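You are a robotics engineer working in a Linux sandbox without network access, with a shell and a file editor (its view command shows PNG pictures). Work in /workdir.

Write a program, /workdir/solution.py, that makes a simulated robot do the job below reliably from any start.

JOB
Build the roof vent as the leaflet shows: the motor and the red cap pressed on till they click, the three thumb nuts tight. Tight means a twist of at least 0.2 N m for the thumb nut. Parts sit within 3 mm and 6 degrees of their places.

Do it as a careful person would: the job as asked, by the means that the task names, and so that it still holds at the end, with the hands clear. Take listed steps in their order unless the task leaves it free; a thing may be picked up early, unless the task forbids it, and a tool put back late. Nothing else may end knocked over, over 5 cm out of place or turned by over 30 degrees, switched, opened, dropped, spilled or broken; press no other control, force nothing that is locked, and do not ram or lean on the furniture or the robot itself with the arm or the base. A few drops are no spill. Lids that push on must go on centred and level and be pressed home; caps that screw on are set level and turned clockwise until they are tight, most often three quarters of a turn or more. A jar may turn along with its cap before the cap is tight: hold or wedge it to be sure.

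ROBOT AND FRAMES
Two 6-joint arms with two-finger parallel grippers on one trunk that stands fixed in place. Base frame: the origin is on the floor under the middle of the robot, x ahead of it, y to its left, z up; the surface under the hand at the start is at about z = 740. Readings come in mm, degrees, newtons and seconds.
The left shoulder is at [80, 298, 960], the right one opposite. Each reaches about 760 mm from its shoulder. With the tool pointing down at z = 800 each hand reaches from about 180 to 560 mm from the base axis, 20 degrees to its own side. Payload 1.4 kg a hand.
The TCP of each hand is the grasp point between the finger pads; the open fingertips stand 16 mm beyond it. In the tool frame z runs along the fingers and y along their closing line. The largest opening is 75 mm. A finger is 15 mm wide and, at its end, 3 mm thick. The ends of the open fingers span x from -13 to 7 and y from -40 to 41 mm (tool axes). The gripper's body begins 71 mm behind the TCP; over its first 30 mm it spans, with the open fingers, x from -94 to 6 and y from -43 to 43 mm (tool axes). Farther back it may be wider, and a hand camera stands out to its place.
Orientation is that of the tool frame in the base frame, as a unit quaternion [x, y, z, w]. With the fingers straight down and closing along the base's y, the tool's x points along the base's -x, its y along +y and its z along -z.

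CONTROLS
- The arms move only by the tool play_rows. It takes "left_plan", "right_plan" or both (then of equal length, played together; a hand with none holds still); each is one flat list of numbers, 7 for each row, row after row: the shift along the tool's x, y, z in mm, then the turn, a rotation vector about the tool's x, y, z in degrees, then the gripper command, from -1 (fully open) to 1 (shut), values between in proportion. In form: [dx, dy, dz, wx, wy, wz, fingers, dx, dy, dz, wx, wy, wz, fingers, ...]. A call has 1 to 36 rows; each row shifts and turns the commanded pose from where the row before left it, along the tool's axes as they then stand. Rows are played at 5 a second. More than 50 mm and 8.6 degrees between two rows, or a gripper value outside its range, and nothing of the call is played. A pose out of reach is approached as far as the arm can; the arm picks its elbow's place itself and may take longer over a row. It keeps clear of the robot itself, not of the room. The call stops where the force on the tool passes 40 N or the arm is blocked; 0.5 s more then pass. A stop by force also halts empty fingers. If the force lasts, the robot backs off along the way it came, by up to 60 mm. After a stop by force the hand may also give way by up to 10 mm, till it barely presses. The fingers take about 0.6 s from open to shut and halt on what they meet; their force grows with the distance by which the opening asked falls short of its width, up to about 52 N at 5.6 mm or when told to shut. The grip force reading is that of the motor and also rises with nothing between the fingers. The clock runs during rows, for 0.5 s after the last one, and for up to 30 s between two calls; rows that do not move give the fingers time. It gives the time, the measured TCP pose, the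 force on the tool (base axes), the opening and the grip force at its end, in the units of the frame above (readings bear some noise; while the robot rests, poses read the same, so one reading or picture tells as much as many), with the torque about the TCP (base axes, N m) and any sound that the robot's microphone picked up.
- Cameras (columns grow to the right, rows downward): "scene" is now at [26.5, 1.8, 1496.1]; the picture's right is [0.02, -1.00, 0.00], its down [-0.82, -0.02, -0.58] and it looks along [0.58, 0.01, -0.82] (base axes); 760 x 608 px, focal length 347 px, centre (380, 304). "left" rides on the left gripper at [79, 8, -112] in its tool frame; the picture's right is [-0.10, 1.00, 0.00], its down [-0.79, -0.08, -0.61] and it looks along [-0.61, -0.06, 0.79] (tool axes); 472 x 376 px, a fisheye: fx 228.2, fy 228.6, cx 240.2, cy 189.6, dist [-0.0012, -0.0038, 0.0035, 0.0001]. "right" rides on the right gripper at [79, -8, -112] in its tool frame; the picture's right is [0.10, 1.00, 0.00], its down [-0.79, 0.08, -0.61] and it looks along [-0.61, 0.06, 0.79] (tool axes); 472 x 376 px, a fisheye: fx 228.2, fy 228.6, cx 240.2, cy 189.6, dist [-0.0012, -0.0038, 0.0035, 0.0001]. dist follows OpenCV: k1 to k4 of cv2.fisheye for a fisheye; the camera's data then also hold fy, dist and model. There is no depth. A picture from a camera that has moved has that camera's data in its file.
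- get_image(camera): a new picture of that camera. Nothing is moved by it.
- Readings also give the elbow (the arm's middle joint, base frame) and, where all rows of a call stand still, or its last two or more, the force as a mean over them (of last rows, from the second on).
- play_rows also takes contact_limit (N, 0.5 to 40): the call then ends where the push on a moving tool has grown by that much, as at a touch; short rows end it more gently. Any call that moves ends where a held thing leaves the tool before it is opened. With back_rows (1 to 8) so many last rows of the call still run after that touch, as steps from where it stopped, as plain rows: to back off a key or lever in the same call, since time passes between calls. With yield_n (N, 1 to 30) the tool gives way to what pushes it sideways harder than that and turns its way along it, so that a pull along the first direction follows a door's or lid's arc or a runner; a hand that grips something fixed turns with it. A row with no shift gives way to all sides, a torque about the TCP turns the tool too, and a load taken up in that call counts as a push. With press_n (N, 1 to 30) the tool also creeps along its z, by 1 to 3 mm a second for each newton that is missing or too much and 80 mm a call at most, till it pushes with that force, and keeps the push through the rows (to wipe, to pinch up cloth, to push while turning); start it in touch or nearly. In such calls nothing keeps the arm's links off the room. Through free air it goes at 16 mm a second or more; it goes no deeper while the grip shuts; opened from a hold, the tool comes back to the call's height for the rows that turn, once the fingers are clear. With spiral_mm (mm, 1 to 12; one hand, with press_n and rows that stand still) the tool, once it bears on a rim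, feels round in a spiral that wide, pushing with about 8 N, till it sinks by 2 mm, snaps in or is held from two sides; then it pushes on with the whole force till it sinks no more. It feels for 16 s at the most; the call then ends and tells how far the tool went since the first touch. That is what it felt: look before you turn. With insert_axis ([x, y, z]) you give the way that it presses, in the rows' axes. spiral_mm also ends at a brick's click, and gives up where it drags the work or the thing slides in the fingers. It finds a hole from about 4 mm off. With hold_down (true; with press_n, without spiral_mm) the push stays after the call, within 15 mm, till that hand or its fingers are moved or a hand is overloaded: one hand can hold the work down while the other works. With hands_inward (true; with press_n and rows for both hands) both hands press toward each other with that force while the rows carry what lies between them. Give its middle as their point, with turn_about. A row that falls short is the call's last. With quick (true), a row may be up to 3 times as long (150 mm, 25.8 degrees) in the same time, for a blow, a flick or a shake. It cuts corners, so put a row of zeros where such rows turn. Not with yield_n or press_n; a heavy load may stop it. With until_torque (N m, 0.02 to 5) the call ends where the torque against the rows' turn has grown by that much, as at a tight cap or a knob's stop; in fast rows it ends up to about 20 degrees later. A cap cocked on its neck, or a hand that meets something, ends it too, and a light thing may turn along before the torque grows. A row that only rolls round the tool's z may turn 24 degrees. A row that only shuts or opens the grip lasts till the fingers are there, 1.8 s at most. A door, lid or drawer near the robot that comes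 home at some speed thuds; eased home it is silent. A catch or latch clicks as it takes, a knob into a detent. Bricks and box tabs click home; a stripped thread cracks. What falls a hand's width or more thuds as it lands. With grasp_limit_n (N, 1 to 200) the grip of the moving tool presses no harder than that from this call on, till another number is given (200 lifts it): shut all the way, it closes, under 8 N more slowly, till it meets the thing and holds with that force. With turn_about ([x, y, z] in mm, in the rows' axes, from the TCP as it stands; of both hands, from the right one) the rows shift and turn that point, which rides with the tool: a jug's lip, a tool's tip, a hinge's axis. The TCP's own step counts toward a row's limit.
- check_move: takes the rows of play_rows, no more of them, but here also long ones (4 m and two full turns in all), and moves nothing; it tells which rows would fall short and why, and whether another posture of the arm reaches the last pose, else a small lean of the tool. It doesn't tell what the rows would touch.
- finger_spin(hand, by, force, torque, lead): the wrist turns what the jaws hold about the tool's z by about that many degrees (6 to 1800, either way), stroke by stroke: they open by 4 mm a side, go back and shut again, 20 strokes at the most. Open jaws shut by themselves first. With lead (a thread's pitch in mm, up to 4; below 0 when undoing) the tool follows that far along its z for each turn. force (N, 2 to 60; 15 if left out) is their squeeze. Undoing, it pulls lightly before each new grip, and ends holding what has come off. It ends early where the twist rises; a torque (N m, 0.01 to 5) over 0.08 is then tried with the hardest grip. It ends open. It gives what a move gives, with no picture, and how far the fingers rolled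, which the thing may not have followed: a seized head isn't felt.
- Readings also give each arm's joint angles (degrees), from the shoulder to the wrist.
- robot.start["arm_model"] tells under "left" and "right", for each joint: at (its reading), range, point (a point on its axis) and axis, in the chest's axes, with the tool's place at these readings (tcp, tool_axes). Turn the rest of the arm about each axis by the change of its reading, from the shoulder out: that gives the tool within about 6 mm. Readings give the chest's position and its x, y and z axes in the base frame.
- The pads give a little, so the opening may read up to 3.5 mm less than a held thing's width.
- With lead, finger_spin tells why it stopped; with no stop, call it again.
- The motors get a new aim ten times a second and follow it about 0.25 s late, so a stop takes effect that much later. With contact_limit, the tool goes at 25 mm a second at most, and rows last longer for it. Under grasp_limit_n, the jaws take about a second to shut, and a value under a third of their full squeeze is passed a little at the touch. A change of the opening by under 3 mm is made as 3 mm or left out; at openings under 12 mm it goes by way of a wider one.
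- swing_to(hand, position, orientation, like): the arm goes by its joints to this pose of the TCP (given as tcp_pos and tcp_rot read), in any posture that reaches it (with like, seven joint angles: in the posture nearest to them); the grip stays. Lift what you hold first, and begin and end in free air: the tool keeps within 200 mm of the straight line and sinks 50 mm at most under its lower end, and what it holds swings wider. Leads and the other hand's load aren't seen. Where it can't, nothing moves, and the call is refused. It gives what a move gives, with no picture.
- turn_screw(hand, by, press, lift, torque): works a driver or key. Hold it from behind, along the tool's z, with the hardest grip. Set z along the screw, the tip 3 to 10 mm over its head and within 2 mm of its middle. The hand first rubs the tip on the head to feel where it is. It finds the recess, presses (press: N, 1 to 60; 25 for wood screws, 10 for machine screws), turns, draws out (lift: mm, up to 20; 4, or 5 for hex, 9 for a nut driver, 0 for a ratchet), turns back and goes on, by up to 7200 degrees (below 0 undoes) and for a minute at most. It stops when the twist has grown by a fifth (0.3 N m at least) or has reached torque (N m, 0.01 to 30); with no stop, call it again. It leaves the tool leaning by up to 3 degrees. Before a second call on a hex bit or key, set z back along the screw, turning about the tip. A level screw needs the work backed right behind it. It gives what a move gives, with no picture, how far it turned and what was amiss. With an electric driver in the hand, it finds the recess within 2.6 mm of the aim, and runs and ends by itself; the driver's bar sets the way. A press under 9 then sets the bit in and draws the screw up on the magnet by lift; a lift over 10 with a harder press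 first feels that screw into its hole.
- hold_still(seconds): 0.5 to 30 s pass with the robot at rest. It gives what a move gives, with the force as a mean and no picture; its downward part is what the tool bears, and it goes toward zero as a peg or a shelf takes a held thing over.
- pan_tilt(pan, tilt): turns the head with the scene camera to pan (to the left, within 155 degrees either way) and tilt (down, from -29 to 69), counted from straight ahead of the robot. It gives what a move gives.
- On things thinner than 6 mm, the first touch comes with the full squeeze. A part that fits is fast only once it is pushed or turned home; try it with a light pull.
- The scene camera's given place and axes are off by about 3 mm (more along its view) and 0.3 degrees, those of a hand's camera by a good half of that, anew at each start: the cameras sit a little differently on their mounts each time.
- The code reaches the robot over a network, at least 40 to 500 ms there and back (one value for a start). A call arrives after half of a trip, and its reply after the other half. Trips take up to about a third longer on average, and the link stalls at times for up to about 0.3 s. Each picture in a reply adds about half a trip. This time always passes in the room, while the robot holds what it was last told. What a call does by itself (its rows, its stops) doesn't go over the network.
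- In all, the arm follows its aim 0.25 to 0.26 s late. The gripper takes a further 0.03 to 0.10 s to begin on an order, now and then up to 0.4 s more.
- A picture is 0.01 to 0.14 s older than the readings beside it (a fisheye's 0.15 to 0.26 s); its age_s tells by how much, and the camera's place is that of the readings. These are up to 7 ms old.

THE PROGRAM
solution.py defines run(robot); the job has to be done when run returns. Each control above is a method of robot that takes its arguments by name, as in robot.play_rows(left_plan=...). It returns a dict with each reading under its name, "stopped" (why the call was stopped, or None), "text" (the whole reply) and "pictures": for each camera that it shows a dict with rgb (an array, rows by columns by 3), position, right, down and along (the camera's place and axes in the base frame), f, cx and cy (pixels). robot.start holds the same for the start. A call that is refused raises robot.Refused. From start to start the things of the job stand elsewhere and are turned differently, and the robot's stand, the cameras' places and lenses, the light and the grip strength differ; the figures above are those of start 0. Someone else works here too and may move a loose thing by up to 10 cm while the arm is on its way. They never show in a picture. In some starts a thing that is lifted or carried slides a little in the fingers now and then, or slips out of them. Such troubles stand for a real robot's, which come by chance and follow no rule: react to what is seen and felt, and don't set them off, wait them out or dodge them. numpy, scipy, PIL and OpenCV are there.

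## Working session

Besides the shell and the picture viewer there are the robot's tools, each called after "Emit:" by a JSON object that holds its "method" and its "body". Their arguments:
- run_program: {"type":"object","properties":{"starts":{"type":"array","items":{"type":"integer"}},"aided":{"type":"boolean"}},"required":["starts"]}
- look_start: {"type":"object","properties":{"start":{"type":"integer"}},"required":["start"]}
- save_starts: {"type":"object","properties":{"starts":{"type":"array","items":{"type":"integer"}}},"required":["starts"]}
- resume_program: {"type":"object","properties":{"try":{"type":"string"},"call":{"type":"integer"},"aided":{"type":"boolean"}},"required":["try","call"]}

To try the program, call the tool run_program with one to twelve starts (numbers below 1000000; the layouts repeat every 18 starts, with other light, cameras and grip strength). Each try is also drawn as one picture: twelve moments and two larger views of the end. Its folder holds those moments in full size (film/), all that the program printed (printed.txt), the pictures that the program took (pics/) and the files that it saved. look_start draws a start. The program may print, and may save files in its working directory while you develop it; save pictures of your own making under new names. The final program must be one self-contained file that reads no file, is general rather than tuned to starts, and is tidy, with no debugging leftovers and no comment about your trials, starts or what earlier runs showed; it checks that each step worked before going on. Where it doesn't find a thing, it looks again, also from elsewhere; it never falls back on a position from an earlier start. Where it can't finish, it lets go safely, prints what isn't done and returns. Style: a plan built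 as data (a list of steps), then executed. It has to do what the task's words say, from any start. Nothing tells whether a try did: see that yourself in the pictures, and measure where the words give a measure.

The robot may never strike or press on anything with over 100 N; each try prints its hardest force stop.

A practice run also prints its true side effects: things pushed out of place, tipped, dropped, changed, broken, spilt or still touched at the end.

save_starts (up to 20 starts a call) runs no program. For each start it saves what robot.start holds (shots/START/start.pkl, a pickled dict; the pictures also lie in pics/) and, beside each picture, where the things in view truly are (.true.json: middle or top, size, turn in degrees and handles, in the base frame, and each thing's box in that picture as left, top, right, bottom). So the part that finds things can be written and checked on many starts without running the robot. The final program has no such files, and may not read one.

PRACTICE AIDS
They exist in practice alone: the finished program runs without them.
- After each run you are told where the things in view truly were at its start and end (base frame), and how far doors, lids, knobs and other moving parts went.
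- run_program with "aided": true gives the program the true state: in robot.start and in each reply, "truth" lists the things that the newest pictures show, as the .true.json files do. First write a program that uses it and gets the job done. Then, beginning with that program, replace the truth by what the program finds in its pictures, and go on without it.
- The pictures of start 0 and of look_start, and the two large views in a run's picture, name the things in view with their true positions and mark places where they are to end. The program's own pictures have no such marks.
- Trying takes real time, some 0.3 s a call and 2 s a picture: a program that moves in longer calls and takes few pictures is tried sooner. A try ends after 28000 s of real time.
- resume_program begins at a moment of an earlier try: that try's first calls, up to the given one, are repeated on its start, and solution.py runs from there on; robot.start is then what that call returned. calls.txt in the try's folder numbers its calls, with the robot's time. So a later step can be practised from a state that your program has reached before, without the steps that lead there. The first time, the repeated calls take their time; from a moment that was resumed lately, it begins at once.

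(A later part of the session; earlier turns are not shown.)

```bash
cd /workdir; wc -l src/*.py; cat src/a_math.py src/b_shape.py src/c_parts.py
```

```text
  146 src/a_math.py
  178 src/b_shape.py
  131 src/c_parts.py
  218 src/d_vision.py
  270 src/e_arm.py
  296 src/f_bench.py
  433 src/g_skills.py
   35 src/h_plan.py
 1707 total
"""Builds the roof vent: motor, fan wheel, cap, fly screen, sleeves, dome and thumb nuts.

The cameras find the parts and the hands by fitting outlines of known shapes to the edges in
their pictures. The arms lean their tools to reach the vent, and are set to a fraction of a
millimetre with short pulses against their joints' friction. Units: mm and degrees.
"""
import contextlib
import itertools
from dataclasses import dataclass

import cv2
import numpy as np
from scipy.ndimage import gaussian_filter1d
from scipy.spatial import ConvexHull, cKDTree
from scipy.spatial.transform import Rotation

TABLE = 740.0
UP = np.array([0.0, 0.0, 1.0])
EYE3 = np.eye(3)
norm = np.linalg.norm


class Trouble(Exception):
    """A step did not work out."""


class Lost(Trouble):
    """A part is not where it should be."""


# ---------------------------------------------------------------- geometry

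def rot(w):
    """Rotation matrix of a rotation vector."""
    return cv2.Rodrigues(np.radians(np.asarray(w, float)))[0]


def rotvec(R):
    return Rotation.from_matrix(R).as_rotvec(degrees=True)


def rot_z(a):
    return rot([0, 0, a])


def unit(v):
    return v / (norm(v, axis=-1, keepdims=True) + 1e-12)


def heading(v):
    return np.degrees(np.arctan2(v[1], v[0]))


def flat(a):
    """Level unit vector with this heading."""
    return rot_z(a)[:, 0]


def wrap(a, period=360):
    return (a + period / 2) % period - period / 2


def onto(a, b=UP):
    """The least turn that takes the direction a to b."""
    return rot(unit(np.cross(a, b)) * np.degrees(np.arccos(np.clip(a @ b, -1, 1))))


def leaning(az, lean):
    """Tool axes with level jaws, the fingers leaning from straight down toward heading az."""
    return rot_z(az) @ rot([0, -lean, 0]) @ np.diag([-1.0, 1.0, -1.0])


def facing(R):
    """The heading of a tool with these axes."""
    return heading(R[:, 1]) - 90


def tipped(az, tilt):
    """Axes whose z is tipped from straight up toward heading az."""
    return rot_z(az) @ rot([0, tilt, 0])


def tilt_of(R):
    return np.degrees(np.arccos(np.clip(R[2, 2], -1, 1)))


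class Chain:
    """Kinematics of one arm (six joints, from the shoulder out)."""
    LOW = np.array([-148.0, -88, 2, -88, 2, -118])
    HIGH = np.array([173.0, 118, 175, 88, 178, 118])
    ZERO = np.array([0.0, 0, 90, 0, 90, 0])
    TOOL = np.array([[0.0, 0, 1], [0, 1, 0], [-1, 0, 0]])

    def __init__(self, side):
        self.side, y = side, 300.0 * side
        self.points = np.array([[60, y, 919], [80, y, 960], [80, y, 1224], [325, y, 1284],
                                [399, y, 1324], [434.3, y, 1284]])
        self.axes = np.array([[0.0, 0, -side], [0, 1, 0], [0, 1, 0], [0, 1, 0], [0, 0, side], [-side, 0, 0]])
        self.tcp = np.array([565.3, y, 1240])

    def links(self, q):
        """TCP, tool axes, and each joint's place and axis."""
        R, t, points, axes = EYE3, np.zeros(3), [], []
        for axis, point, angle in zip(self.axes, self.points, q - self.ZERO):
            points.append(R @ point + t)
            axes.append(R @ axis)
            turn = rot(axis * angle)
            R, t = R @ turn, t + R @ (point - turn @ point)
        return R @ self.tcp + t, R @ self.TOOL, np.array(points), np.array(axes)

    def fk(self, q):
        return self.links(q)[:2]

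    def jacobian(self, q, at=None):
        """Shift of a point (the TCP by default) and turn of the tool for a degree of each joint."""
        p, _, points, axes = self.links(q)
        return np.vstack([np.radians(np.cross(axes, (p if at is None else at) - points)).T, axes.T])

    def ik(self, p, R):
        """Joint angles with the elbow up, or None where the pose is too far away."""
        wrist = p - 44 * R[:, 0] - 166.3 * R[:, 2] - [*self.points[0, :2], 960]
        az = heading(wrist)
        M = rot_z(-az) @ R
        yaw = np.degrees(np.arcsin(np.clip(M[1, 2], -1, 1)))
        pitch = np.arctan2(-M[2, 2], M[0, 2])
        rest = (rot([0, np.degrees(pitch), 0]) @ rot_z(yaw)).T @ M @ self.TOOL.T
        r = norm(wrist[:2]) - 20 - 74 * np.cos(pitch)
        h = wrist[2] + 74 * np.sin(pitch)
        upper, fore = 264, np.hypot(245, 60)
        c = (r * r + h * h - upper ** 2 - fore ** 2) / (2 * upper * fore)
        if abs(c) > 1:
            return None
        bend = np.arccos(c)
        shoulder = np.degrees(np.arctan2(r, h) - np.arctan2(fore * np.sin(bend), upper + fore * c))
        elbow = np.degrees(bend + np.arctan2(60, 245))
        return np.array([-self.side * az, shoulder, elbow, np.degrees(pitch) - shoulder - elbow + 90,
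                         90 + self.side * yaw, -self.side * heading(rest[1:, 1])])

    @staticmethod
    def spare(q):
        """How much farther the arm could stretch."""
        return -99.0 if q is None else max(q[2] - 13.8, 0) ** 2 / 50

    def room(self, q):
        """Degrees to the nearest joint limit; what the arm can still stretch counts likewise."""
        return -99.0 if q is None else min((q - self.LOW).min(), (self.HIGH - q).min(), (self.spare(q) - 5) / 1.5)
# ---------------------------------------------------------------- shapes and the things that have them

# How an edge shows. For some, the inside exceeds the outside in a mix of red, green and blue;
# for others, the inside has a paint: ranges of redness, yellowness and lightness (see View.paint).
ANY, LIGHT, DARK, COOL, BLUE, RED, GOLD, GREY, STEEL, WHITE = range(10)
CONTRASTS = {LIGHT: (.33, .33, .33), DARK: (-.33, -.33, -.33), COOL: (-1.2, 0, 1.2)}
PAINTS = {BLUE: ((-9, -.08), (-9, -.15), (2.8, 9)), RED: ((.6, 9), (-9, 9), (3, 9)), GOLD: ((0, .8), (.52, 9), (3.3, 9)),
          GREY: ((-.1, .19), (-.1, .26), (3.35, 4.8)), STEEL: ((-.1, .15), (-.15, .21), (0, 9)),
          WHITE: ((-.07, .08), (-.09, .12), (4.6, 9))}
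GROUND = -2     # an edge on the ground shows only while its thing stands


def ring(r, z, at=(0, 0)):
    a = np.linspace(0, 2 * np.pi, int(24 + r), endpoint=False) if r > 30 else np.arange(32) * np.pi / 16
    return np.stack([at[0] + r * np.cos(a), at[1] + r * np.sin(a), np.full(len(a), z)], 1)


def box(xs, ys, zs):
    return np.array(list(itertools.product(xs, ys, zs)), float)


class Shape:
    """Convex solids and thin tubes, with the edges that they show."""

    def __init__(self, gloss=np.inf):
        self.vertices = np.zeros((0, 3))
        self.solids, self.tubes, self.loops, self.walls, self.brows = [], [], [], [], []
        self.gloss = gloss      # over this height it mirrors the room when seen from the side

    def _store(self, points):
        self.vertices = np.vstack([self.vertices, points])
        return np.arange(len(self.vertices) - len(points), len(self.vertices))

    def solid(self, points, tint=None):
        """A convex solid; with a tint, its outline counts as an edge."""
        planes = np.unique(ConvexHull(points).equations.round(4), axis=0)
        middle = (points.min(0) + points.max(0)) / 2
        self.solids.append((self._store(points), tint, planes, middle, norm(points - middle, axis=1).max()))
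        return self

    def lathe(self, profile, tint=None, at=(0, 0)):
        return self.solid(np.vstack([ring(r, z, at) for r, z in profile]), tint)

    def tube(self, r, low, high):
        self.tubes.append((r, low, high))
        return self

    def flanks(self, r, low, high, tint):
        """The two upright edges of a cylinder's outline."""
        self.walls.append((self._store(ring(r, low)), self._store(ring(r, high)), tint))
        return self

    def loop(self, points, tint, cosines=(-1, 1), on=-1):
        """A level, anticlockwise edge (on a solid), used where its outward side faces the eye by a cosine in this range."""
        self.loops.append((self._store(points), tint, cosines, on))
        return self

    def brow(self, r, z, tint):
        """The near upper edge of a cylinder's wall; from the side, it stands in for a top that mirrors the room."""
        self.brows.append((self._store(ring(r, z)), tint))
        return self

    def edges(self, eye, step):
        """Samples on the edges seen from eye, a step apart in angle: vertex, next vertex, share of the way, tint, solid."""
        v, runs = self.vertices, []
        for k, (index, tint, _, middle, _) in enumerate(self.solids):
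            if tint is not None:
                view = unit(middle - eye)
                across = unit(np.cross(view, [.1, .2, 1]))
                d = (v[index] - eye) @ np.array([across, np.cross(view, across), view]).T
                hull = index[cv2.convexHull((1e3 * d[:, :2] / np.maximum(d[:, 2:], 1)).astype(np.float32),
                                            clockwise=True, returnPoints=False)[:, 0]]
                a, b = hull, np.roll(hull, -1)
                keep = (np.minimum(v[a, 2], v[b, 2]) < self.gloss) | (view[2] < -.3)
                runs.append((a[keep], b[keep], tint, k))
        for index, tint, (low, high), on in self.loops:
            a, b = index, np.roll(index, -1)
            cosine = (unit(np.cross(v[b] - v[a], UP)) * unit((eye - (v[a] + v[b]) / 2) * [1, 1, 0])).sum(1)
            keep = (cosine >= low - 1e-6) & (cosine <= high + 1e-6)
            edge_on = keep.all() and np.ptp(unit(v[a] - eye)[:, 2]) < 1.3 * step
            if keep.any() and not edge_on:
                runs.append((a[keep], b[keep], tint, on) if eye[2] > v[a[0], 2] else (b[keep], a[keep], tint, on))
        for index, tint in self.brows:
            near = unit(v[index] * [1, 1, 0]) @ unit((eye - v[index]).mean(0) * [1, 1, 0]) > .35
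            if unit(v[index].mean(0) - eye)[2] >= -.3:
                runs.append((np.roll(index, -1)[near], index[near], tint, 0))
        for low, high, tint in self.walls:
            sines = np.cross(unit((v[low] - eye) * [1, 1, 0]), unit(eye))[:, 2]
            right, left = [sines.argmin()], [sines.argmax()]
            runs += [(low[right], high[right], tint, -1), (high[left], low[left], tint, -1)]
        out = [np.zeros((0, 5))]
        for a, b, tint, k in runs:
            ends = np.r_[0, np.cumsum(norm(unit(v[a] - eye) - unit(v[b] - eye), axis=1))]
            count = int(np.clip(ends[-1] / step, 8, 160))
            at = np.interp((np.arange(count) + .5) / count * ends[-1], ends, np.arange(len(ends)))
            i = np.minimum(at.astype(int), len(a) - 1)
            out.append(np.c_[a[i], b[i], at - i, np.full(count, tint), np.full(count, k)])
        return np.vstack(out)

    def points(self, samples):
        """Places and tangents of edge samples."""
        a, b = self.vertices[samples[:, 0].astype(int)], self.vertices[samples[:, 1].astype(int)]
        return a + (b - a) * samples[:, 2:3], unit(b - a)

    def hides(self, X, eye, own, grow):
        """Which points X it hides from eye; own names the solid that each point is the outline of."""
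        d = eye - X
        hidden = np.zeros(len(X), bool)
        for k, (_, _, planes, middle, radius) in enumerate(self.solids):
            near = np.flatnonzero((norm(np.cross(middle - X, unit(d)), axis=1) < radius + 2) & (own != k) & ~hidden)
            if len(near):
                gap = X[near] @ planes[:, :3].T + planes[:, 3] - grow
                rate = d[near] @ planes[:, :3].T + 1e-9
                enter = np.where(rate < 0, -gap / rate, 0).max(1).clip(0)
                hidden[near] = enter < np.where(rate > 0, -gap / rate, 1).min(1).clip(None, 1)
        for r, low, high in self.tubes:
            a, b = (d[:, :2] ** 2).sum(1), (X[:, :2] * d[:, :2]).sum(1)
            disc = b * b - a * ((X[:, :2] ** 2).sum(1) - r * r)
            for sign in (-1, 1):
                t = (-b + sign * np.sqrt(disc.clip(0))) / a
                z = X[:, 2] + t * d[:, 2]
                hidden |= (disc > 0) & (t * norm(d, axis=1) > 6) & (t < 1) & (z > low) & (z < high)
        return hidden

    def cloud(self, spacing):
        """Points all over its solids' faces."""
        out = []
        for index, *_ in self.solids:
            for corners in self.vertices[index][ConvexHull(self.vertices[index]).simplices]:
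                n = int(norm(corners - np.roll(corners, 1, 0), axis=1).max() / spacing) + 1
                out.extend(np.array([i, j, n - i - j]) / n @ corners for i in range(n + 1) for j in range(n + 1 - i))
        out = np.array(out)
        return out[np.unique((out / spacing * 1.5).round(), axis=0, return_index=True)[1]]

    def distance(self, X):
        """Least distance of the points X from it, or a little less; negative inside."""
        best = 99.0
        for _, _, planes, middle, radius in self.solids:
            near = X[norm(X - middle, axis=1) < radius + 25]
            if len(near):
                best = min(best, (near @ planes[:, :3].T + planes[:, 3]).max(1).min())
        for r, low, high in self.tubes:
            best = min(best, np.max([abs(norm(X[:, :2], axis=1) - r) - 1.5, X[:, 2] - high, low - X[:, 2]], 0).min())
        return best


class Node:
    """A frame that rides on its parent, with or without a shape."""

    def __init__(self, shape=None, p=(0, 0, 0), R=EYE3, parent=None, kind=None):
        self.shape, self.p, self.R, self.parent, self.kind = shape, np.array(p, float), R, parent, kind

    def pose(self):
        if self.parent is None:
            return self.p, self.R
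        p, R = self.parent.pose()
        return p + R @ self.p, R @ self.R

    def world(self, X):
        p, R = self.pose()
        return np.asarray(X, float) @ R.T + p

    def local(self, X):
        p, R = self.pose()
        return (X - p) @ R

    def put(self, p, R, parent=None):
        """Sets its pose, given in the base frame, and its parent."""
        self.parent = parent
        self.p, self.R = (np.array(p, float), R) if parent is None else (parent.local(p), parent.pose()[1].T @ R)

    def attach(self, parent):
        self.put(*self.pose(), parent)

    def rides_on(self, other):
        return self is other or (self.parent is not None and self.parent.rides_on(other))


# ---------------------------------------------------------------- the kit and the hand

HOLDER_TOP, FLANGE, COLLAR_TOP, SHAFT_TOP, STUD_TOP = 32.0, 54.6, 65.2, 97.5, 116.8
STUD_CIRCLE, STUD_SPACING = 77.1, 120
STUDS = [STUD_CIRCLE * flat(k * STUD_SPACING) for k in range(3)]
DOME_BRIM = 23.7        # height of its holes


def vent_shape():
    """The given base: plinth, flange, collar, motor holder and studs. Its x points to the far stud."""
    vent = Shape().loop(box((-106.4, 106.4), (-106.4, 106.4), (51.2,))[[0, 2, 3, 1]], COOL)
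    vent.loop(ring(99, FLANGE), LIGHT, (-1, -.4)).loop(ring(99, FLANGE), LIGHT, (0, 1)).loop(ring(54.7, COLLAR_TOP), DARK)
    vent.loop(ring(21.4, HOLDER_TOP), LIGHT, (-1, .3)).loop(ring(15.8, HOLDER_TOP), DARK)
    vent.tube(55.7, 0, 64.9).tube(57.7, 40, 64.7).tube(98, 40, 54).tube(17, 0, 31.5).tube(20.3, 0, 31.5)
    for k in range(4):
        vent.solid(box((70, 105.4), (-105.4, 105.4), (0, 50.9)) @ rot_z(90 * k))
    for stud in STUDS:
        vent.lathe([(2.7, FLANGE), (2.7, STUD_TOP - .8), (1.9, STUD_TOP)], ANY, stud[:2])
    return vent


def board_shape():
    board = Shape().solid(box((-102.7, 102.7), (-51.5, 51.5), (2, 12.1)), ANY)
    for x, y in itertools.product((75, 25, -25), (28, -28)):
        board.solid(box((x - 1.5, x + 1.5), (y - 1.5, y + 1.5), (12, 24)))     # the pegs
    return board


def motor_shape():
    motor = Shape().lathe([(14.8, 0), (15.8, 1), (15.8, 42.7), (14.3, 44.2)], STEEL).lathe([(6, 44), (6, 46.2)], GOLD)
    motor.lathe([(2.5, 45.4), (2.5, 82.2), (1.7, 83)], ANY)
    return motor.loop(ring(15.8, 16), ANY, (.4, 1), 0).loop(ring(15.8, 34.5), ANY, (.4, 1), 0)


def wheel_shape():
    wheel = Shape().lathe([(14.8, 0), (14.8, 22.8)], BLUE).loop(ring(14.8, 22.8), LIGHT, (0, 1)).loop(ring(2.8, 22.8), DARK)
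    blade = np.vstack([box((14,), (-4.5, 4.5), (-.7, .7)), box((48.2,), (-15.3, 15.3), (-.7, .7))]) @ rot([-22.8, 0, 0]) + 5.8 * UP
    for k in range(7):
        wheel.solid(blade @ rot_z(k * 360 / 7), BLUE)
    return wheel


def cap_shape():
    return Shape(gloss=14).lathe([(9.15, 0), (9.15, 12.3), (7.6, 15), (4, 16.9), (.5, 17.4)], RED)


def screen_shape():
    screen = Shape().loop(ring(61.8, 47.5), DARK, (-1, -.2)).flanks(61.3, 2, 45, DARK)
    screen.loop(ring(61.8, 0), DARK, (0, .6)).loop(ring(61.8, 0), DARK, (.6, 1), GROUND)
    return screen.loop(ring(59, 0), LIGHT, (-1, -.3)).loop(ring(59, 47.5), LIGHT, (.3, 1)).tube(60.5, 0, 47.5)


def sleeve_shape():
    return Shape().lathe([(6.7, 0), (6.7, 48.7)], GREY).loop(ring(3.1, 48.7), DARK)


def dome_shape():
    dome = Shape().lathe([(105, 0), (105, 4.3), (95.9, 22.4), (77, DOME_BRIM), (25, 32)], WHITE)
    return dome.lathe([(16.1, 31), (16.1, 53.8), (14.6, 55.3)], WHITE)


def nut_shape():
    nut = Shape(gloss=13).lathe([(13.3, 4.8), (13.3, 13.3), (12.7, 14)], GOLD)
    return nut.lathe([(7.6, 0), (7.6, 5.5)], GOLD).loop(ring(2.9, 14), DARK).loop(ring(2.9, 0), DARK).brow(13.1, 14.3, GOLD)


@dataclass(eq=False)
class Kind:
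    """A kind of thing. Its frame has its origin in the middle of its foot and z along its axis."""
    name: str
    shape: Shape
    radius: float
    height: float
    period: float = 0       # the range of turns in which it is looked for (0: it is round)
    width: float = 0        # between the jaws
    grip: float = 0         # height of the TCP over its foot
    ahead: float = 0        # how far the pinched spot lies ahead of the TCP
    aside: float = 0        # how far its axis lies beside the jaws
    squeeze: float = 40     # N
    weight: float = 0       # N
    clarity: float = 1      # how well its edges show, beside those of a plain thing

    @property
    def middle(self):
        return self.height / 2 * UP

    @property
    def tumbles(self):
        """Whether it is so slender that it may land any way up."""
        return self.radius < 40

    def pinched(self, gap):
        """Whether shut jaws with this gap hold it."""
        return max(self.width - 4.5, .6) < gap < self.width + 2.5


VENT = Kind('vent base', vent_shape(), 150, STUD_TOP, 48, clarity=.8)
BOARD = Kind('parts board', board_shape(), 115, 12, 360, clarity=.5)
MOTOR = Kind('motor', motor_shape(), 16, 83, width=32, grip=42, ahead=2, squeeze=50, weight=1.3, clarity=.5)
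WHEEL = Kind('fan wheel', wheel_shape(), 50, 23, 360 / 7, width=29.6, grip=27, ahead=4, clarity=.6)
CAP = Kind('red cap', cap_shape(), 9, 17.4, width=18, grip=18.5, ahead=4)
SCREEN = Kind('fly screen', screen_shape(), 62, 47.5, width=3, grip=42, aside=60.4)
SLEEVE = Kind('sleeve', sleeve_shape(), 6.7, 48.7, width=13.4, grip=44)
DOME = Kind('dome', dome_shape(), 105, 55.3, width=32.2, grip=52, ahead=2, squeeze=50, weight=1.3)
NUT = Kind('thumb nut', nut_shape(), 13.5, 14, width=26.5, grip=20, ahead=7, clarity=.6)

# What the parts board holds, and where on it.
ON_BOARD = {'motor': (MOTOR, (-77, 24, 4)), 'cap': (CAP, (-77, -32, 12)),
            **{f'sleeve {k}': (SLEEVE, (75 - 50 * k, 28, 12)) for k in range(3)},
            **{f'nut {k}': (NUT, (75 - 50 * k, -28, 12)) for k in range(3)}}
ON_TABLE = {'wheel': WHEEL, 'screen': SCREEN, 'dome': DOME}


def finger_shape(side):
    tip = [(6, 0, 16), (-5.5, .1, 16.2), (6.2, 2.5, 16.4), (-5.3, 2.7, 16.2), (6.3, 0, -30), (-47, 1.8, -30), (6.3, 12.7, -30), (-48, 5, -30)]
    root = [(7.5, -1, -25), (-45, -1, -25), (7.5, 16, -25), (-45, 8, -25), *box((7.5, -94), (-1, 28), (-70,))]
    return Shape().solid(np.array(tip) * [1, side, 1], DARK).solid(np.array(root) * [1, side, 1])


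FINGERS = {side: finger_shape(side) for side in (1, -1)}
PALM = Shape().solid(box((-94, 6), (-43, 43), (-101, -68))).solid(box((-74, -14), (-30, 30), (-220, -100)))
FINGER_POINTS = {side: shape.cloud(6) for side, shape in FINGERS.items()}
BODY_POINTS = np.vstack([PALM.cloud(12), Shape().solid(box((74, 103), (-22, 22), (-138, -108))).cloud(8),
                         Shape().solid(box((-14, 80), (-14, 14), (-160, -128))).cloud(10)])


def hand_points(gap):
    """Points all over a hand and its camera, in the tool's axes."""
    return np.vstack([BODY_POINTS] + [points + [0, side * gap / 2, 0] for side, points in FINGER_POINTS.items()])
```

```bash
cd /workdir; cat src/d_vision.py src/e_arm.py
```

```text
# ---------------------------------------------------------------- pictures

class Camera(Node):
    """A node whose axes are a camera's right, down and along."""
    white = np.ones(3, np.float32)      # its colour cast


class View:
    """A picture, taken by a camera."""

    def __init__(self, data, node):
        self.node, self.image, self.maps = node, np.asarray(data['rgb'], np.float32), {}
        self.f = np.array([data['f'], data.get('fy', data['f'])])
        self.centre = np.array([data['cx'], data['cy']]) - .5
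        self.dist = np.array(data['dist']) if data.get('model') == 'fisheye' else None
        self.image = self.image * (190 / np.percentile(self.image, 90))

    def balance(self, X):
        """Learns the camera's colour cast from points that are mostly white."""
        colour = np.median(sample(self.image, self.pixels(X)[None])[0], axis=0)
        self.node.white, self.maps = colour / colour.mean(), {}

    def pixels(self, X):
        Y = self.node.local(X)
        if self.dist is None:
            return Y[..., :2] / np.maximum(Y[..., 2:], 1) * self.f + self.centre
        r = norm(Y[..., :2], axis=-1, keepdims=True) + 1e-9
        angle = np.arctan2(r, Y[..., 2:])
        return Y[..., :2] / r * angle * np.polyval([*self.dist[::-1], 1], angle ** 2) * self.f + self.centre

    def shows(self, uv):
        inside = ((uv > 4) & (uv < np.array(self.image.shape[1::-1]) - 5)).all(-1)
        return inside if self.dist is None else inside & (norm(uv - self.centre, axis=-1) < 240)

    def normals(self, X, tangents):
        uv = self.pixels(X)
        t = unit(self.pixels(X + .1 * tangents) - uv)
        return uv, np.stack([-t[..., 1], t[..., 0]], -1)

    def samples(self, body, scene, spacing=3.0):
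        """The body's edge samples that nothing in the scene hides."""
        eye = self.node.pose()[0]
        samples = body.shape.edges(body.local(eye), spacing / self.f[0])
        X = body.world(body.shape.points(samples)[0])
        held = body.parent is not None and body.parent.kind is None
        seen = self.shows(self.pixels(X)) & ~(held & (samples[:, 4] == GROUND))
        for other in scene:
            if seen.any():
                own = samples[seen, 4] if other is body else np.full(seen.sum(), -1)
                grow = 1.5 if other.kind is None and other is not body else -.4
                seen[seen] = ~other.shape.hides(other.local(X[seen]), other.local(eye), own, grow)
        return samples[seen]

    def paint(self, tint, blur):
        """A map of how like a paint the picture is, from 0 to 1."""
        if (tint, blur) not in self.maps:
            r, g, b = np.moveaxis(cv2.GaussianBlur(self.image, (0, 0), .6) / self.node.white + 8, 2, 0)
            features = np.log(r / g), np.log(g / b), np.log((r + g + b) / 3)
            within = [np.minimum(x - low, high - x) / soft for x, (low, high), soft in zip(features, PAINTS[tint], (.06, .08, .25))]
            self.maps[tint, blur] = cv2.GaussianBlur((.5 + np.min(within, 0)).clip(0, 1), (0, 0), .7 * blur)
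        return self.maps[tint, blur]

    def slopes(self, blur):
        """Maps of how the blurred picture's colours change from column to column, and from row to row."""
        if blur not in self.maps:
            soft = cv2.GaussianBlur(self.image, (0, 0), blur)
            self.maps[blur] = [270 * blur * slope / (soft.sum(2, keepdims=True) + 60) for slope in np.gradient(soft, axis=(1, 0))]
        return self.maps[blur]

    def edge_offsets(self, uv, normals, tints, reach):
        """How far along its normal each sample's edge lies, and how strong it is (0: none found)."""
        s = np.arange(-np.ceil(reach) - 1.5, np.ceil(reach) + 1.6, .5)
        lines, along = uv[:, None] + normals[:, None] * s[:, None], normals[:, None, ::-1] * [1, -1]
        strip = sum(sample(self.image, lines + k * along, cv2.INTER_CUBIC) for k in (-1, 0, 1)) / 3
        slope, s = (strip[:, :-4] - strip[:, 4:]) / 2, s[3:-3]
        g, fitting = np.zeros(slope.shape[:2]), np.ones((len(uv), len(s)))
        for tint in np.unique(tints):
            pick = tints == tint
            g[pick] = contrast(slope[pick], tint)
            if tint in PAINTS:
                fitting[pick] = sample(self.paint(tint, .5), lines[pick, :-6]) > .3
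        before, here, after = g[:, :-2], g[:, 1:-1], g[:, 2:]
        score = np.where((here >= before) & (here > after), here, 0) * fitting * np.exp(-.7 * (s / reach) ** 2)
        at = np.arange(len(uv)), score.argmax(1)
        bend = np.minimum(before[at] - 2 * here[at] + after[at], -1e-6)
        return s[at[1]] + .25 * (before[at] - after[at]) / bend, np.where(score[at] > 2, here[at], 0)

    def edge_scores(self, X, tangents, tints, blur):
        """How well the picture bears out each of many guesses (first axis) of a set of edges: -1 to 1."""
        uv, normals = self.normals(X, tangents)
        slope = -sum(sample(slopes, uv) * normals[..., k, None] for k, slopes in enumerate(self.slopes(blur)))
        score = np.zeros(uv.shape[:2])
        for tint in np.unique(tints):
            pick = tints == tint
            edge = np.tanh((contrast(slope[:, pick], tint) - 4 * (tint == ANY)) / 14)
            if tint in PAINTS:
                inside, outside = (sample(self.paint(tint, blur), uv[:, pick] + k * blur * normals[:, pick]) for k in (-1.2, 1.2))
                edge = .5 * inside * edge + .7 * (inside - outside)
            score[:, pick] = edge
        return (score * self.shows(uv)).mean(1)


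def contrast(slope, tint):
    return slope @ CONTRASTS[tint] if tint in CONTRASTS else np.sqrt((slope ** 2).mean(-1))


def sample(image, uv, how=cv2.INTER_LINEAR):
    uv = uv.astype(np.float32)
    return cv2.remap(image, uv[..., 0], uv[..., 1], how, borderMode=cv2.BORDER_REPLICATE)


def gather(view, bodies, scene, spacing):
    """Places, tangents and tints of the bodies' visible edge samples, in the base frame."""
    found = []
    for body in bodies:
        samples = view.samples(body, scene, spacing)
        X, tangents = body.shape.points(samples)
        found.append((body.world(X), tangents @ body.pose()[1].T, samples[:, 3].astype(int)))
    return [np.concatenate(column) for column in zip(*found)]


def sweep(view, bodies, scene, pivot, guesses, blur, spacing=6.0):
    """Scores guesses (shift, rotation vector about pivot) of where the bodies are, all moved as one."""
    X, tangents, tints = gather(view, bodies, scene, spacing)
    if len(X) < 6:
        return np.zeros(len(guesses))
    scores = []
    for part in np.array_split(guesses, 1 + len(guesses) * len(X) // 150000):
        turns = Rotation.from_rotvec(part[:, 3:], degrees=True).as_matrix().transpose(0, 2, 1)
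        scores.append(view.edge_scores((X - pivot) @ turns + pivot + part[:, None, :3], tangents @ turns, tints, blur))
    return np.concatenate(scores)


def grid(*ranges):
    """All combinations of values, each range given as (half width, step), or 0."""
    return np.array(list(itertools.product(*[np.arange(-(r[0] // r[1]), r[0] // r[1] + 1) * r[1] if r else [0.0]
                                             for r in ranges])), float)


def axes_of(picture):
    """The camera's right, down and along, as the columns of a true rotation."""
    u, _, v = np.linalg.svd(np.array([picture['right'], picture['down'], picture['along']], float).T)
    return u @ v


class Fit:
    """Moves the free nodes till the bodies' edges lie on the edges in the views.

    free maps each node to the spread expected of its shift and turn, in its parent's axes:
    six standard deviations (0: fixed) or a matrix whose columns are the ways it may be off.
    Afterwards, share[body] tells what part of the body's visible edge was borne out, merit
    rates the whole fit, and spread[node] is the covariance of the node's shift and turn.
    """

    def __init__(self, views, bodies, scene, free, reaches=(4, 2.5, 1.5, 1.5), origins=None):
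        self.ways = {node: np.diag(s)[:, np.array(s) > 0] if np.ndim(s) == 1 else s for node, s in free.items()}
        self.origins = {node: (node.p, node.R) for node in free} | (origins or {})
        x = np.concatenate([np.linalg.lstsq(ways, np.r_[node.p - self.origins[node][0], rotvec(node.R @ self.origins[node][1].T)],
                                            rcond=None)[0] for node, ways in self.ways.items()])
        for reach in reaches:
            self.matches = [m for view in views for body in bodies if (m := self.match(view, body, scene, reach))]
            x = self.solve(x, max(.35, reach / 4))
        self.poses = {node: (node.p, node.R) for node in free}
        self.tally(bodies)

    @staticmethod
    def match(view, body, scene, reach):
        samples = view.samples(body, scene)
        if not len(samples):
            return None
        X, tangents = body.shape.points(samples)
        uv, normals = view.normals(body.world(X), tangents @ body.pose()[1].T)
        offsets, strength = view.edge_offsets(uv, normals, samples[:, 3].astype(int), reach)
        return view, body, X, uv + normals * offsets[:, None], normals, strength / (strength + 4), samples

    def place(self, x):
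        for node, ways in self.ways.items():
            change, x = ways @ x[:ways.shape[1]], x[ways.shape[1]:]
            node.p, node.R = self.origins[node][0] + change[:3], rot(change[3:]) @ self.origins[node][1]

    def misses(self, x=None):
        if x is not None:
            self.place(x)
        return [((view.pixels(body.world(X)) - uv) * normals).sum(1) for view, body, X, uv, normals, *_ in self.matches]

    def solve(self, x, scale):
        """One robust step. Each body may look a little fatter or thinner in each view, as blur makes it."""
        self.covariance = np.eye(len(x))
        if self.matches:
            r = np.concatenate(self.misses(x))
            J = np.stack([np.concatenate(self.misses(x + 1e-3 * e)) - r for e in np.eye(len(x))], 1) / 1e-3
            J = np.hstack([J, .3 * np.repeat(np.eye(len(self.matches)), [len(m[2]) for m in self.matches], 0)])
            trust = np.concatenate([m[5] for m in self.matches]) / 3
            y = start = np.r_[x, np.zeros(len(self.matches))]
            for _ in range(6):
                miss = r + J @ (y - start)
                w = trust / (scale ** 2 + miss ** 2)
                covariance = np.linalg.inv(J.T @ (J * w[:, None]) + np.eye(len(y)))
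                y = y - covariance @ (J.T @ (w * miss) + y)
            x, self.covariance = y[:len(x)], covariance[:len(x), :len(x)]
        self.place(x)
        return x

    def tally(self, bodies):
        hits, self.merit = {body: [] for body in bodies}, 0
        for (view, body, X, _, _, strength, _), miss in zip(self.matches, self.misses()):
            scale = view.f[0] / norm(view.node.local(body.world(X)), axis=1)
            hit = (abs(miss) < (.6 * scale).clip(.8, 1.2)) & (strength > 0)
            hits[body].extend(hit)
            self.merit += min(len(hit), 40) * (hit.mean() - .35)
        self.count = {body: len(h) for body, h in hits.items()}
        self.share = {body: np.sum(h) / max(len(h), 6) for body, h in hits.items()}
        covariance, self.spread = self.covariance, {}
        for node, ways in self.ways.items():
            n = ways.shape[1]
            self.spread[node], covariance = ways @ covariance[:n, :n] @ ways.T, covariance[n:, n:]


# ---------------------------------------------------------------- arms

REST = np.array([287, 272, 1006])      # where a hand rests; there its TCP is read truest
SPARE = 14      # with less than this left to stretch, an arm is hard to steer


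class Arm:
    """One arm: its readings, its calibration, its hand and camera, and its moves.

    Joint angles q are always as read; poses are the true ones, as far as the calibration knows.
    """
    # Spread of the calibration's terms: joint offsets, sag, gearing, slack, then shifts of shoulder and tool.
    SLACK = np.array([.12, .1, .12, .15, .25, .25])
    SPREAD = np.r_[.5, 1.2, 1.2, 3, 1.7, 2.5, 1, 1, 1, [.15] * 6, SLACK, 20, 20, 20, 1, 1, 1]
    STIFFNESS = np.radians([80, 80, 80, 10, 10, 10]) * 1000   # N mm per degree
    FRICTION = np.array([[.5, .44, 1.15, 1.5, .9, .92], [.62, .44, 1.3, 1.8, 1.12, 1.02]])   # degrees, forward and back
    DRAG = np.array([0, 0, 0, .44, .44, .44])   # rows by which the wrist trails the arm
    PULSE_START = np.array([1.2, 1.55, 1.5, 1.25, 1.45, 1.3])
    PULSE_GAIN = np.array([.45, .85, .8, .55, .5, .5])
    PULSE_NOISE = np.array([.07, .12, .14, .12, .08, .08])

    def __init__(self, robot, name, pair):
        self.robot, self.name, self.pair, self.side = robot, name, pair, 1 if name == 'left' else -1
        self.chain = Chain(self.side)
        self.terms, self.covariance = np.zeros(len(self.SPREAD)), np.diag(self.SPREAD ** 2)
        H = self.sensitivity(self.chain.ik(REST * [1, self.side, 1], leaning(0, 0)))[:3]
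        self.covariance -= self.covariance @ H.T @ np.linalg.solve(H @ self.covariance @ H.T + 4 ** 2 * EYE3, H @ self.covariance)
        self.extra_lead, self.extra_kick = np.zeros((2, 6)), np.zeros((2, 6))
        self.hand = Node(PALM)
        self.fingers = [Node(shape, parent=self.hand) for shape in FINGERS.values()]
        self.q, self.opening, self.held, self.clicked = None, 75.0, None, False
        self.adrift, self.calls = False, 0      # whether the commanded pose is in doubt; calls since it was last set
        self.read(robot.start)
        self.aim = p, R = self.chain.fk(self.q)
        picture = robot.start['pictures'][name]
        self.mount = (picture['position'] - p) @ R      # where the readings have the camera
        self.camera = Camera(None, self.mount, R.T @ axes_of(picture), self.hand)

    # ---- readings and calibration

    def read(self, reply):
        get = lambda key: np.array(reply[f'{self.name}_{key}'], float)
        q = np.delete(get('joint angles'), 2)
        p, R = self.chain.fk(q)
        miss = np.r_[get('tcp_pos') - p, rotvec(Rotation.from_quat(get('tcp_rot')).as_matrix() @ R.T)]
        J = self.chain.jacobian(q)
        q = q + np.linalg.solve(J.T @ J + 3 * np.eye(6), J.T @ miss)
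        if self.q is not None:
            keep = np.ones(len(self.terms))
            keep[15:21] = np.exp(-abs(q - self.q) / 4 - .02)
            self.terms = self.terms * keep
            self.covariance = self.covariance * np.outer(keep, keep) + np.diag((1 - keep ** 2) * self.SPREAD ** 2)
        self.q, self.gap, self.twist = q, float(get('finger_gap')), get('torque')[2]
        self.hand.put(*self.pose(q))
        for finger, side in zip(self.fingers, FINGERS):
            finger.p = np.array([0, side * self.gap / 2, 0])

    def joint_errors(self, q):
        """What each of the calibration's joint terms adds to each joint's angle."""
        p, R = self.chain.fk(q)
        load = self.chain.jacobian(q, p - 110 * R[:, 2])[2] / [1, 7.5, 4.5, 1.5, 1, 1]
        return np.hstack([np.eye(6), np.diag(load)[:, 1:4], np.diag(q - [20, 40, 75, 40, 90, 0]) / 30, np.eye(6)])

    def pose(self, q):
        p, R = self.chain.fk(q + self.joint_errors(q) @ self.terms[:21])
        return p + self.terms[21:24] + R @ self.terms[24:], R

    def solve(self, p, R):
        """Joint angles for a pose, or None."""
        q = true = self.chain.ik(p - self.terms[21:24] - R @ self.terms[24:], R)
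        for _ in range(0 if true is None else 2):
            q = true - self.joint_errors(q) @ self.terms[:21]
        return q

    def room(self, p, R):
        return self.chain.room(self.solve(p, R))

    def spare(self, p, R):
        """How much farther the arm could stretch from a pose, by its readings and in truth."""
        return min(self.chain.spare(self.solve(p, R)), self.chain.spare(self.chain.ik(p, R)) + 10)

    def sensitivity(self, q):
        errors = self.joint_errors(q)
        shifts = np.vstack([np.hstack([EYE3, self.pose(q)[1]]), np.zeros((3, 6))])
        return np.hstack([self.chain.jacobian(q + errors @ self.terms[:21]) @ errors, shifts])

    def doubt(self):
        """The ways in which the hand's pose may be off."""
        H = self.sensitivity(self.q)
        return np.linalg.cholesky(H @ self.covariance @ H.T)

    def learn(self, spread):
        """Updates the calibration (a Kalman filter) so that it gives the pose to which the hand was just fitted."""
        H = self.sensitivity(self.q)
        before = H @ self.covariance @ H.T
        gain = self.covariance @ H.T @ np.linalg.inv(before)
        self.covariance = self.covariance + gain @ (spread - before) @ gain.T
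        for _ in range(3):
            p, R = self.pose(self.q)
            self.terms = self.terms + gain @ np.r_[self.hand.p - p, rotvec(self.hand.R @ R.T)]

    def picture(self):
        """A view from the hand; it is taken again if the arm has crept since it was last read."""
        for _ in range(3):
            picture, (p, R) = self.robot.get_image(camera=self.name)['pictures'][self.name], self.chain.fk(self.q)
            if norm(p + R @ self.mount - picture['position']) < 1.6:
                break
            self.read(self.robot.hold_still(seconds=.5))
        return View(picture, self.camera)

    # ---- moves

    def strain(self, q, force):
        """How far the joints' commands must lie beyond them for the tool to push with this force."""
        return np.degrees(force @ self.chain.jacobian(q)[:3]) / self.STIFFNESS

    def lead(self, q, way):
        """How far the commands must run ahead of the joints, against friction, to move them this way."""
        p, R = self.chain.fk(q)
        friction = self.FRICTION + self.extra_lead
        friction[:, 1] -= self.chain.jacobian(q, p - 110 * R[:, 2])[2, 1] * np.array([.143, .235])
        return np.clip(way, -1, 1) * np.where(way > 0, *friction)

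    def play(self, commands, openings=None, touch=False, **options):
        """Commands these joint angles (and finger gaps), one row each, or more where a row would be too long.

        Tells why the rows were stopped, if they were; unless a touch is expected, that is trouble.
        """
        if self.adrift or (self.calls > 12 and not touch):
            self.settle()
        rows, limit, stopped = [], 3 if options.get('quick') else 1, None
        load = 0 if self.held is None else self.held.kind.weight
        for q, opening in zip(commands, [self.opening] * len(commands) if openings is None else openings):
            (p0, R0), (p1, R1) = self.aim, self.chain.fk(q + self.strain(q, load * UP))
            turn = rotvec(R0.T @ R1)
            n = int(max(norm(p1 - p0) / 48, norm(turn) / 8.4) / limit) + 1
            rows += [[*(p1 - p0) @ R0 @ rot(turn * k / n) / n, *turn / n, 1 - opening / 37.5] for k in range(n)]
            self.aim, self.opening = (p1, R1), opening
        while rows and not stopped:
            self.adrift, self.calls = True, self.calls + 1
            reply = self.robot.play_rows(**{f'{self.name}_plan': np.ravel(rows[:36]).tolist()}, **options)
            stopped, rows = reply['stopped'] or ('out of reach' if 'out of reach' in reply['text'] else None), rows[36:]
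            self.adrift, self.clicked = bool(stopped), self.clicked or 'snap' in (reply.get('heard') or '')
            for arm in self.pair:
                arm.read(reply)
        if self.held is not None and self.gap < max(self.held.kind.width - 8, .6):
            part, self.held = self.held, None
            part.attach(None)
            raise Lost(f'the {part.kind.name} slipped out of the fingers')
        if stopped and not touch:
            raise Trouble(f'the {self.name} arm was stopped ({stopped})')
        return stopped

    def settle(self):
        """Makes the present pose the commanded one; stops, and rows at the limit of its reach, shift the latter."""
        p, R = self.chain.fk(self.q)
        if self.adrift:
            self.aim = p, R
        with contextlib.suppress(self.robot.Refused):
            self.read(self.robot.swing_to(hand=self.name, position=p.tolist(), orientation=Rotation.from_matrix(R).as_quat().tolist(),
                                          like=np.insert(self.q, 2, 0).tolist()))
            self.aim, self.adrift, self.calls = (p, R), False, 0

    def course(self, waypoints, step):
        """Joint angles along the waypoints, at most step apart at the TCP, slowing down toward the end."""
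        qs = np.array([self.q, *waypoints])
        lengths = [max(norm(move[:3]), 6 * norm(move[3:]), 4 * abs(b - a).max(), 1e-6)
                   for a, b in zip(qs, qs[1:]) for move in [self.chain.jacobian((a + b) / 2) @ (b - a)]]
        marks, left = np.r_[0, np.cumsum(lengths)], [0.0]
        while left[-1] < marks[-1]:
            left.append(left[-1] + min(step, 5 + .6 * left[-1], 10 + .5 * max(marks[-1] - left[-1], 0)))
        at = marks[-1] * (1 - np.array(left[::-1]) / left[-1])
        return np.stack([np.interp(at, marks, column) for column in qs.T], 1)

    def chase(self, qs, press=0):
        """Commands that take the joints from the first of these angles through the others, a row each."""
        steps = np.diff(qs, axis=0)
        way = np.sign(steps) * (np.ptp(qs, axis=0) > .25)
        speeds = (np.vstack([0 * steps[:1], steps]) + np.vstack([steps, 0 * steps[:1]])) / 2
        return [q + self.lead(q, w) + self.DRAG * speed + self.strain(q, -press * UP)
                for q, w, speed in zip(qs, [.8 * way[0], *way], speeds)] + [qs[-1] + self.lead(qs[-1], way[-1])]

    def move(self, waypoints, step=40, opening=None, touch=False):
        """Goes through joint waypoints, and learns from where it ends how far the commands must lead."""
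        qs = self.course(waypoints, step)
        way, commands = np.sign(qs[-1] - qs[-2]), self.chase(qs) + [qs[-1]]
        self.play(commands, None if opening is None else [opening] * len(commands), touch)
        if not touch:
            short = (qs[-1] - self.q) * way
            self.adrift |= abs(qs[-1] - self.q).max() > 1.3
            telling = (abs(qs[-1] - qs[max(len(qs) - 5, 0)]) > 1.5) & (abs(short) < 1.2)
            self.extra_lead[(way < 0).astype(int), range(6)] += .2 * short * telling
            self.extra_lead = self.extra_lead.clip(-.4 * self.FRICTION.max(0) - .2, .8)

    def path(self, poses):
        qs = [self.solve(p, R) for p, R in poses]
        if min(map(self.chain.room, qs)) < min(-1, self.chain.room(self.q) - .5):
            raise Trouble(f'the {self.name} arm cannot reach there')
        return qs

    def line(self, p, R, start=None):
        """Joint waypoints along the straight line to a pose."""
        p0, R0 = start or self.hand.pose()
        turn = rotvec(R @ R0.T)
        n = int(max(norm(p - p0) / 20, norm(turn) / 6)) + 1
        return self.path((p0 + (p - p0) * k / n, rot(turn * k / n) @ R0) for k in range(1, n + 1))

    def go(self, p, R, step=15, **options):
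        self.move(self.line(p, R), step, **options)

    def lift(self, height, back=0, touch=False):
        self.go(self.hand.p + height * UP - back * flat(facing(self.hand.R)), self.hand.R, 9, touch=touch)

    def pulse(self, change):
        """Jogs the joints by about so much: a short kick past their friction, then back to rest."""
        q, back = self.q, (change < 0).astype(int)
        kick = self.PULSE_START * self.lead(q, np.sign(change)) + np.sign(change) * self.extra_kick[back, range(6)] + change / self.PULSE_GAIN
        self.play([q + kick, q + change], quick=True)
        short = (q + change - self.q) * np.sign(change)
        self.extra_kick[back, range(6)] += .6 * np.clip(short, -.5, .5) + .12 * (short > .8 * abs(change))
        self.extra_kick = self.extra_kick.clip(-.8, 1.2)

    def trim(self, p, R, at=None, tolerance=1.0, weights=(1, 1, .6, .6, .6, .3), tries=8):
        """Jogs the hand to a pose, judged at a point that rides with it; tells whether it got within the tolerance."""
        self.path([(p, R)])
        at, weights = self.hand.local(self.hand.p if at is None else at), np.array(weights)
        for left in range(tries, -1, -1):
            point = self.hand.world(at)
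            miss = weights * np.r_[p + R @ at - point, rotvec(R @ self.hand.R.T)]
            if norm(miss) < tolerance or not left:
                return norm(miss) < tolerance
            J = weights[:, None] * self.chain.jacobian(self.q, self.chain.fk(self.q)[0] + point - self.hand.p)
            plans = []
            for used in np.array(list(itertools.product((0, 1), repeat=6))[1:]):
                change = np.linalg.solve((J * used).T @ (J * used) + .3 * np.eye(6), (J * used).T @ miss)
                noise = norm(J * used * (self.PULSE_NOISE + .15 * abs(change)))
                plans.append((np.hypot(norm(miss - J @ change), noise), change))
            change = min(plans, key=lambda plan: plan[0])[1]
            if self.chain.room(self.q + change) < min(1, self.chain.room(self.q)):
                return False
            self.pulse(change / max(1, abs(change).max() / 1.5))

    def dip(self, depth):
        """Lowers the hand (or lifts it) by the shoulder alone, which keeps the other joints where they are."""
        change = np.eye(6)[1] * depth / -self.chain.jacobian(self.q)[2, 1]
        lead = self.q + self.lead(self.q, np.sign(change))
        self.play([lead + k * change for k in (0, .25, .5, .75, 1, 1)] + [self.q + change], touch=True)

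    def drift(self):
        """How far the hand moves to the side for each millimetre of a dip."""
        way = self.chain.jacobian(self.q)[:3, 1]
        return way / -way[2] + UP

    def push(self, force):
        """Presses straight down with about this force, and eases off."""
        strain = self.strain(self.q, -force * UP)
        strain[3:] = strain[3:].clip(-5, 5)
        strain += self.lead(self.q, np.eye(6)[1])
        self.play([self.q + k * strain for k in (.3, .55, .8, 1, 1, 1, .5, 0)], touch=True)

    def wiggle(self, force=3):
        """Presses down lightly while a growing push to the side goes round, so that a held part finds its hole."""
        lead = self.q + self.lead(self.q, np.eye(6)[1])
        pushes = [(1.5 + k / 8.5) * flat(60 * k) - force * min(1, (k + 1) / 4) * UP for k in range(18)]
        self.play([lead + self.strain(self.q, push) for push in (0 * UP, *pushes, -force * UP, -force * UP)], touch=True)

    def jaws(self, opening, squeeze=200, rows=3):
        """Opens or shuts the fingers, with the arm at ease."""
        self.play([self.q] * rows, [opening] * rows, touch=True, grasp_limit_n=squeeze)
```

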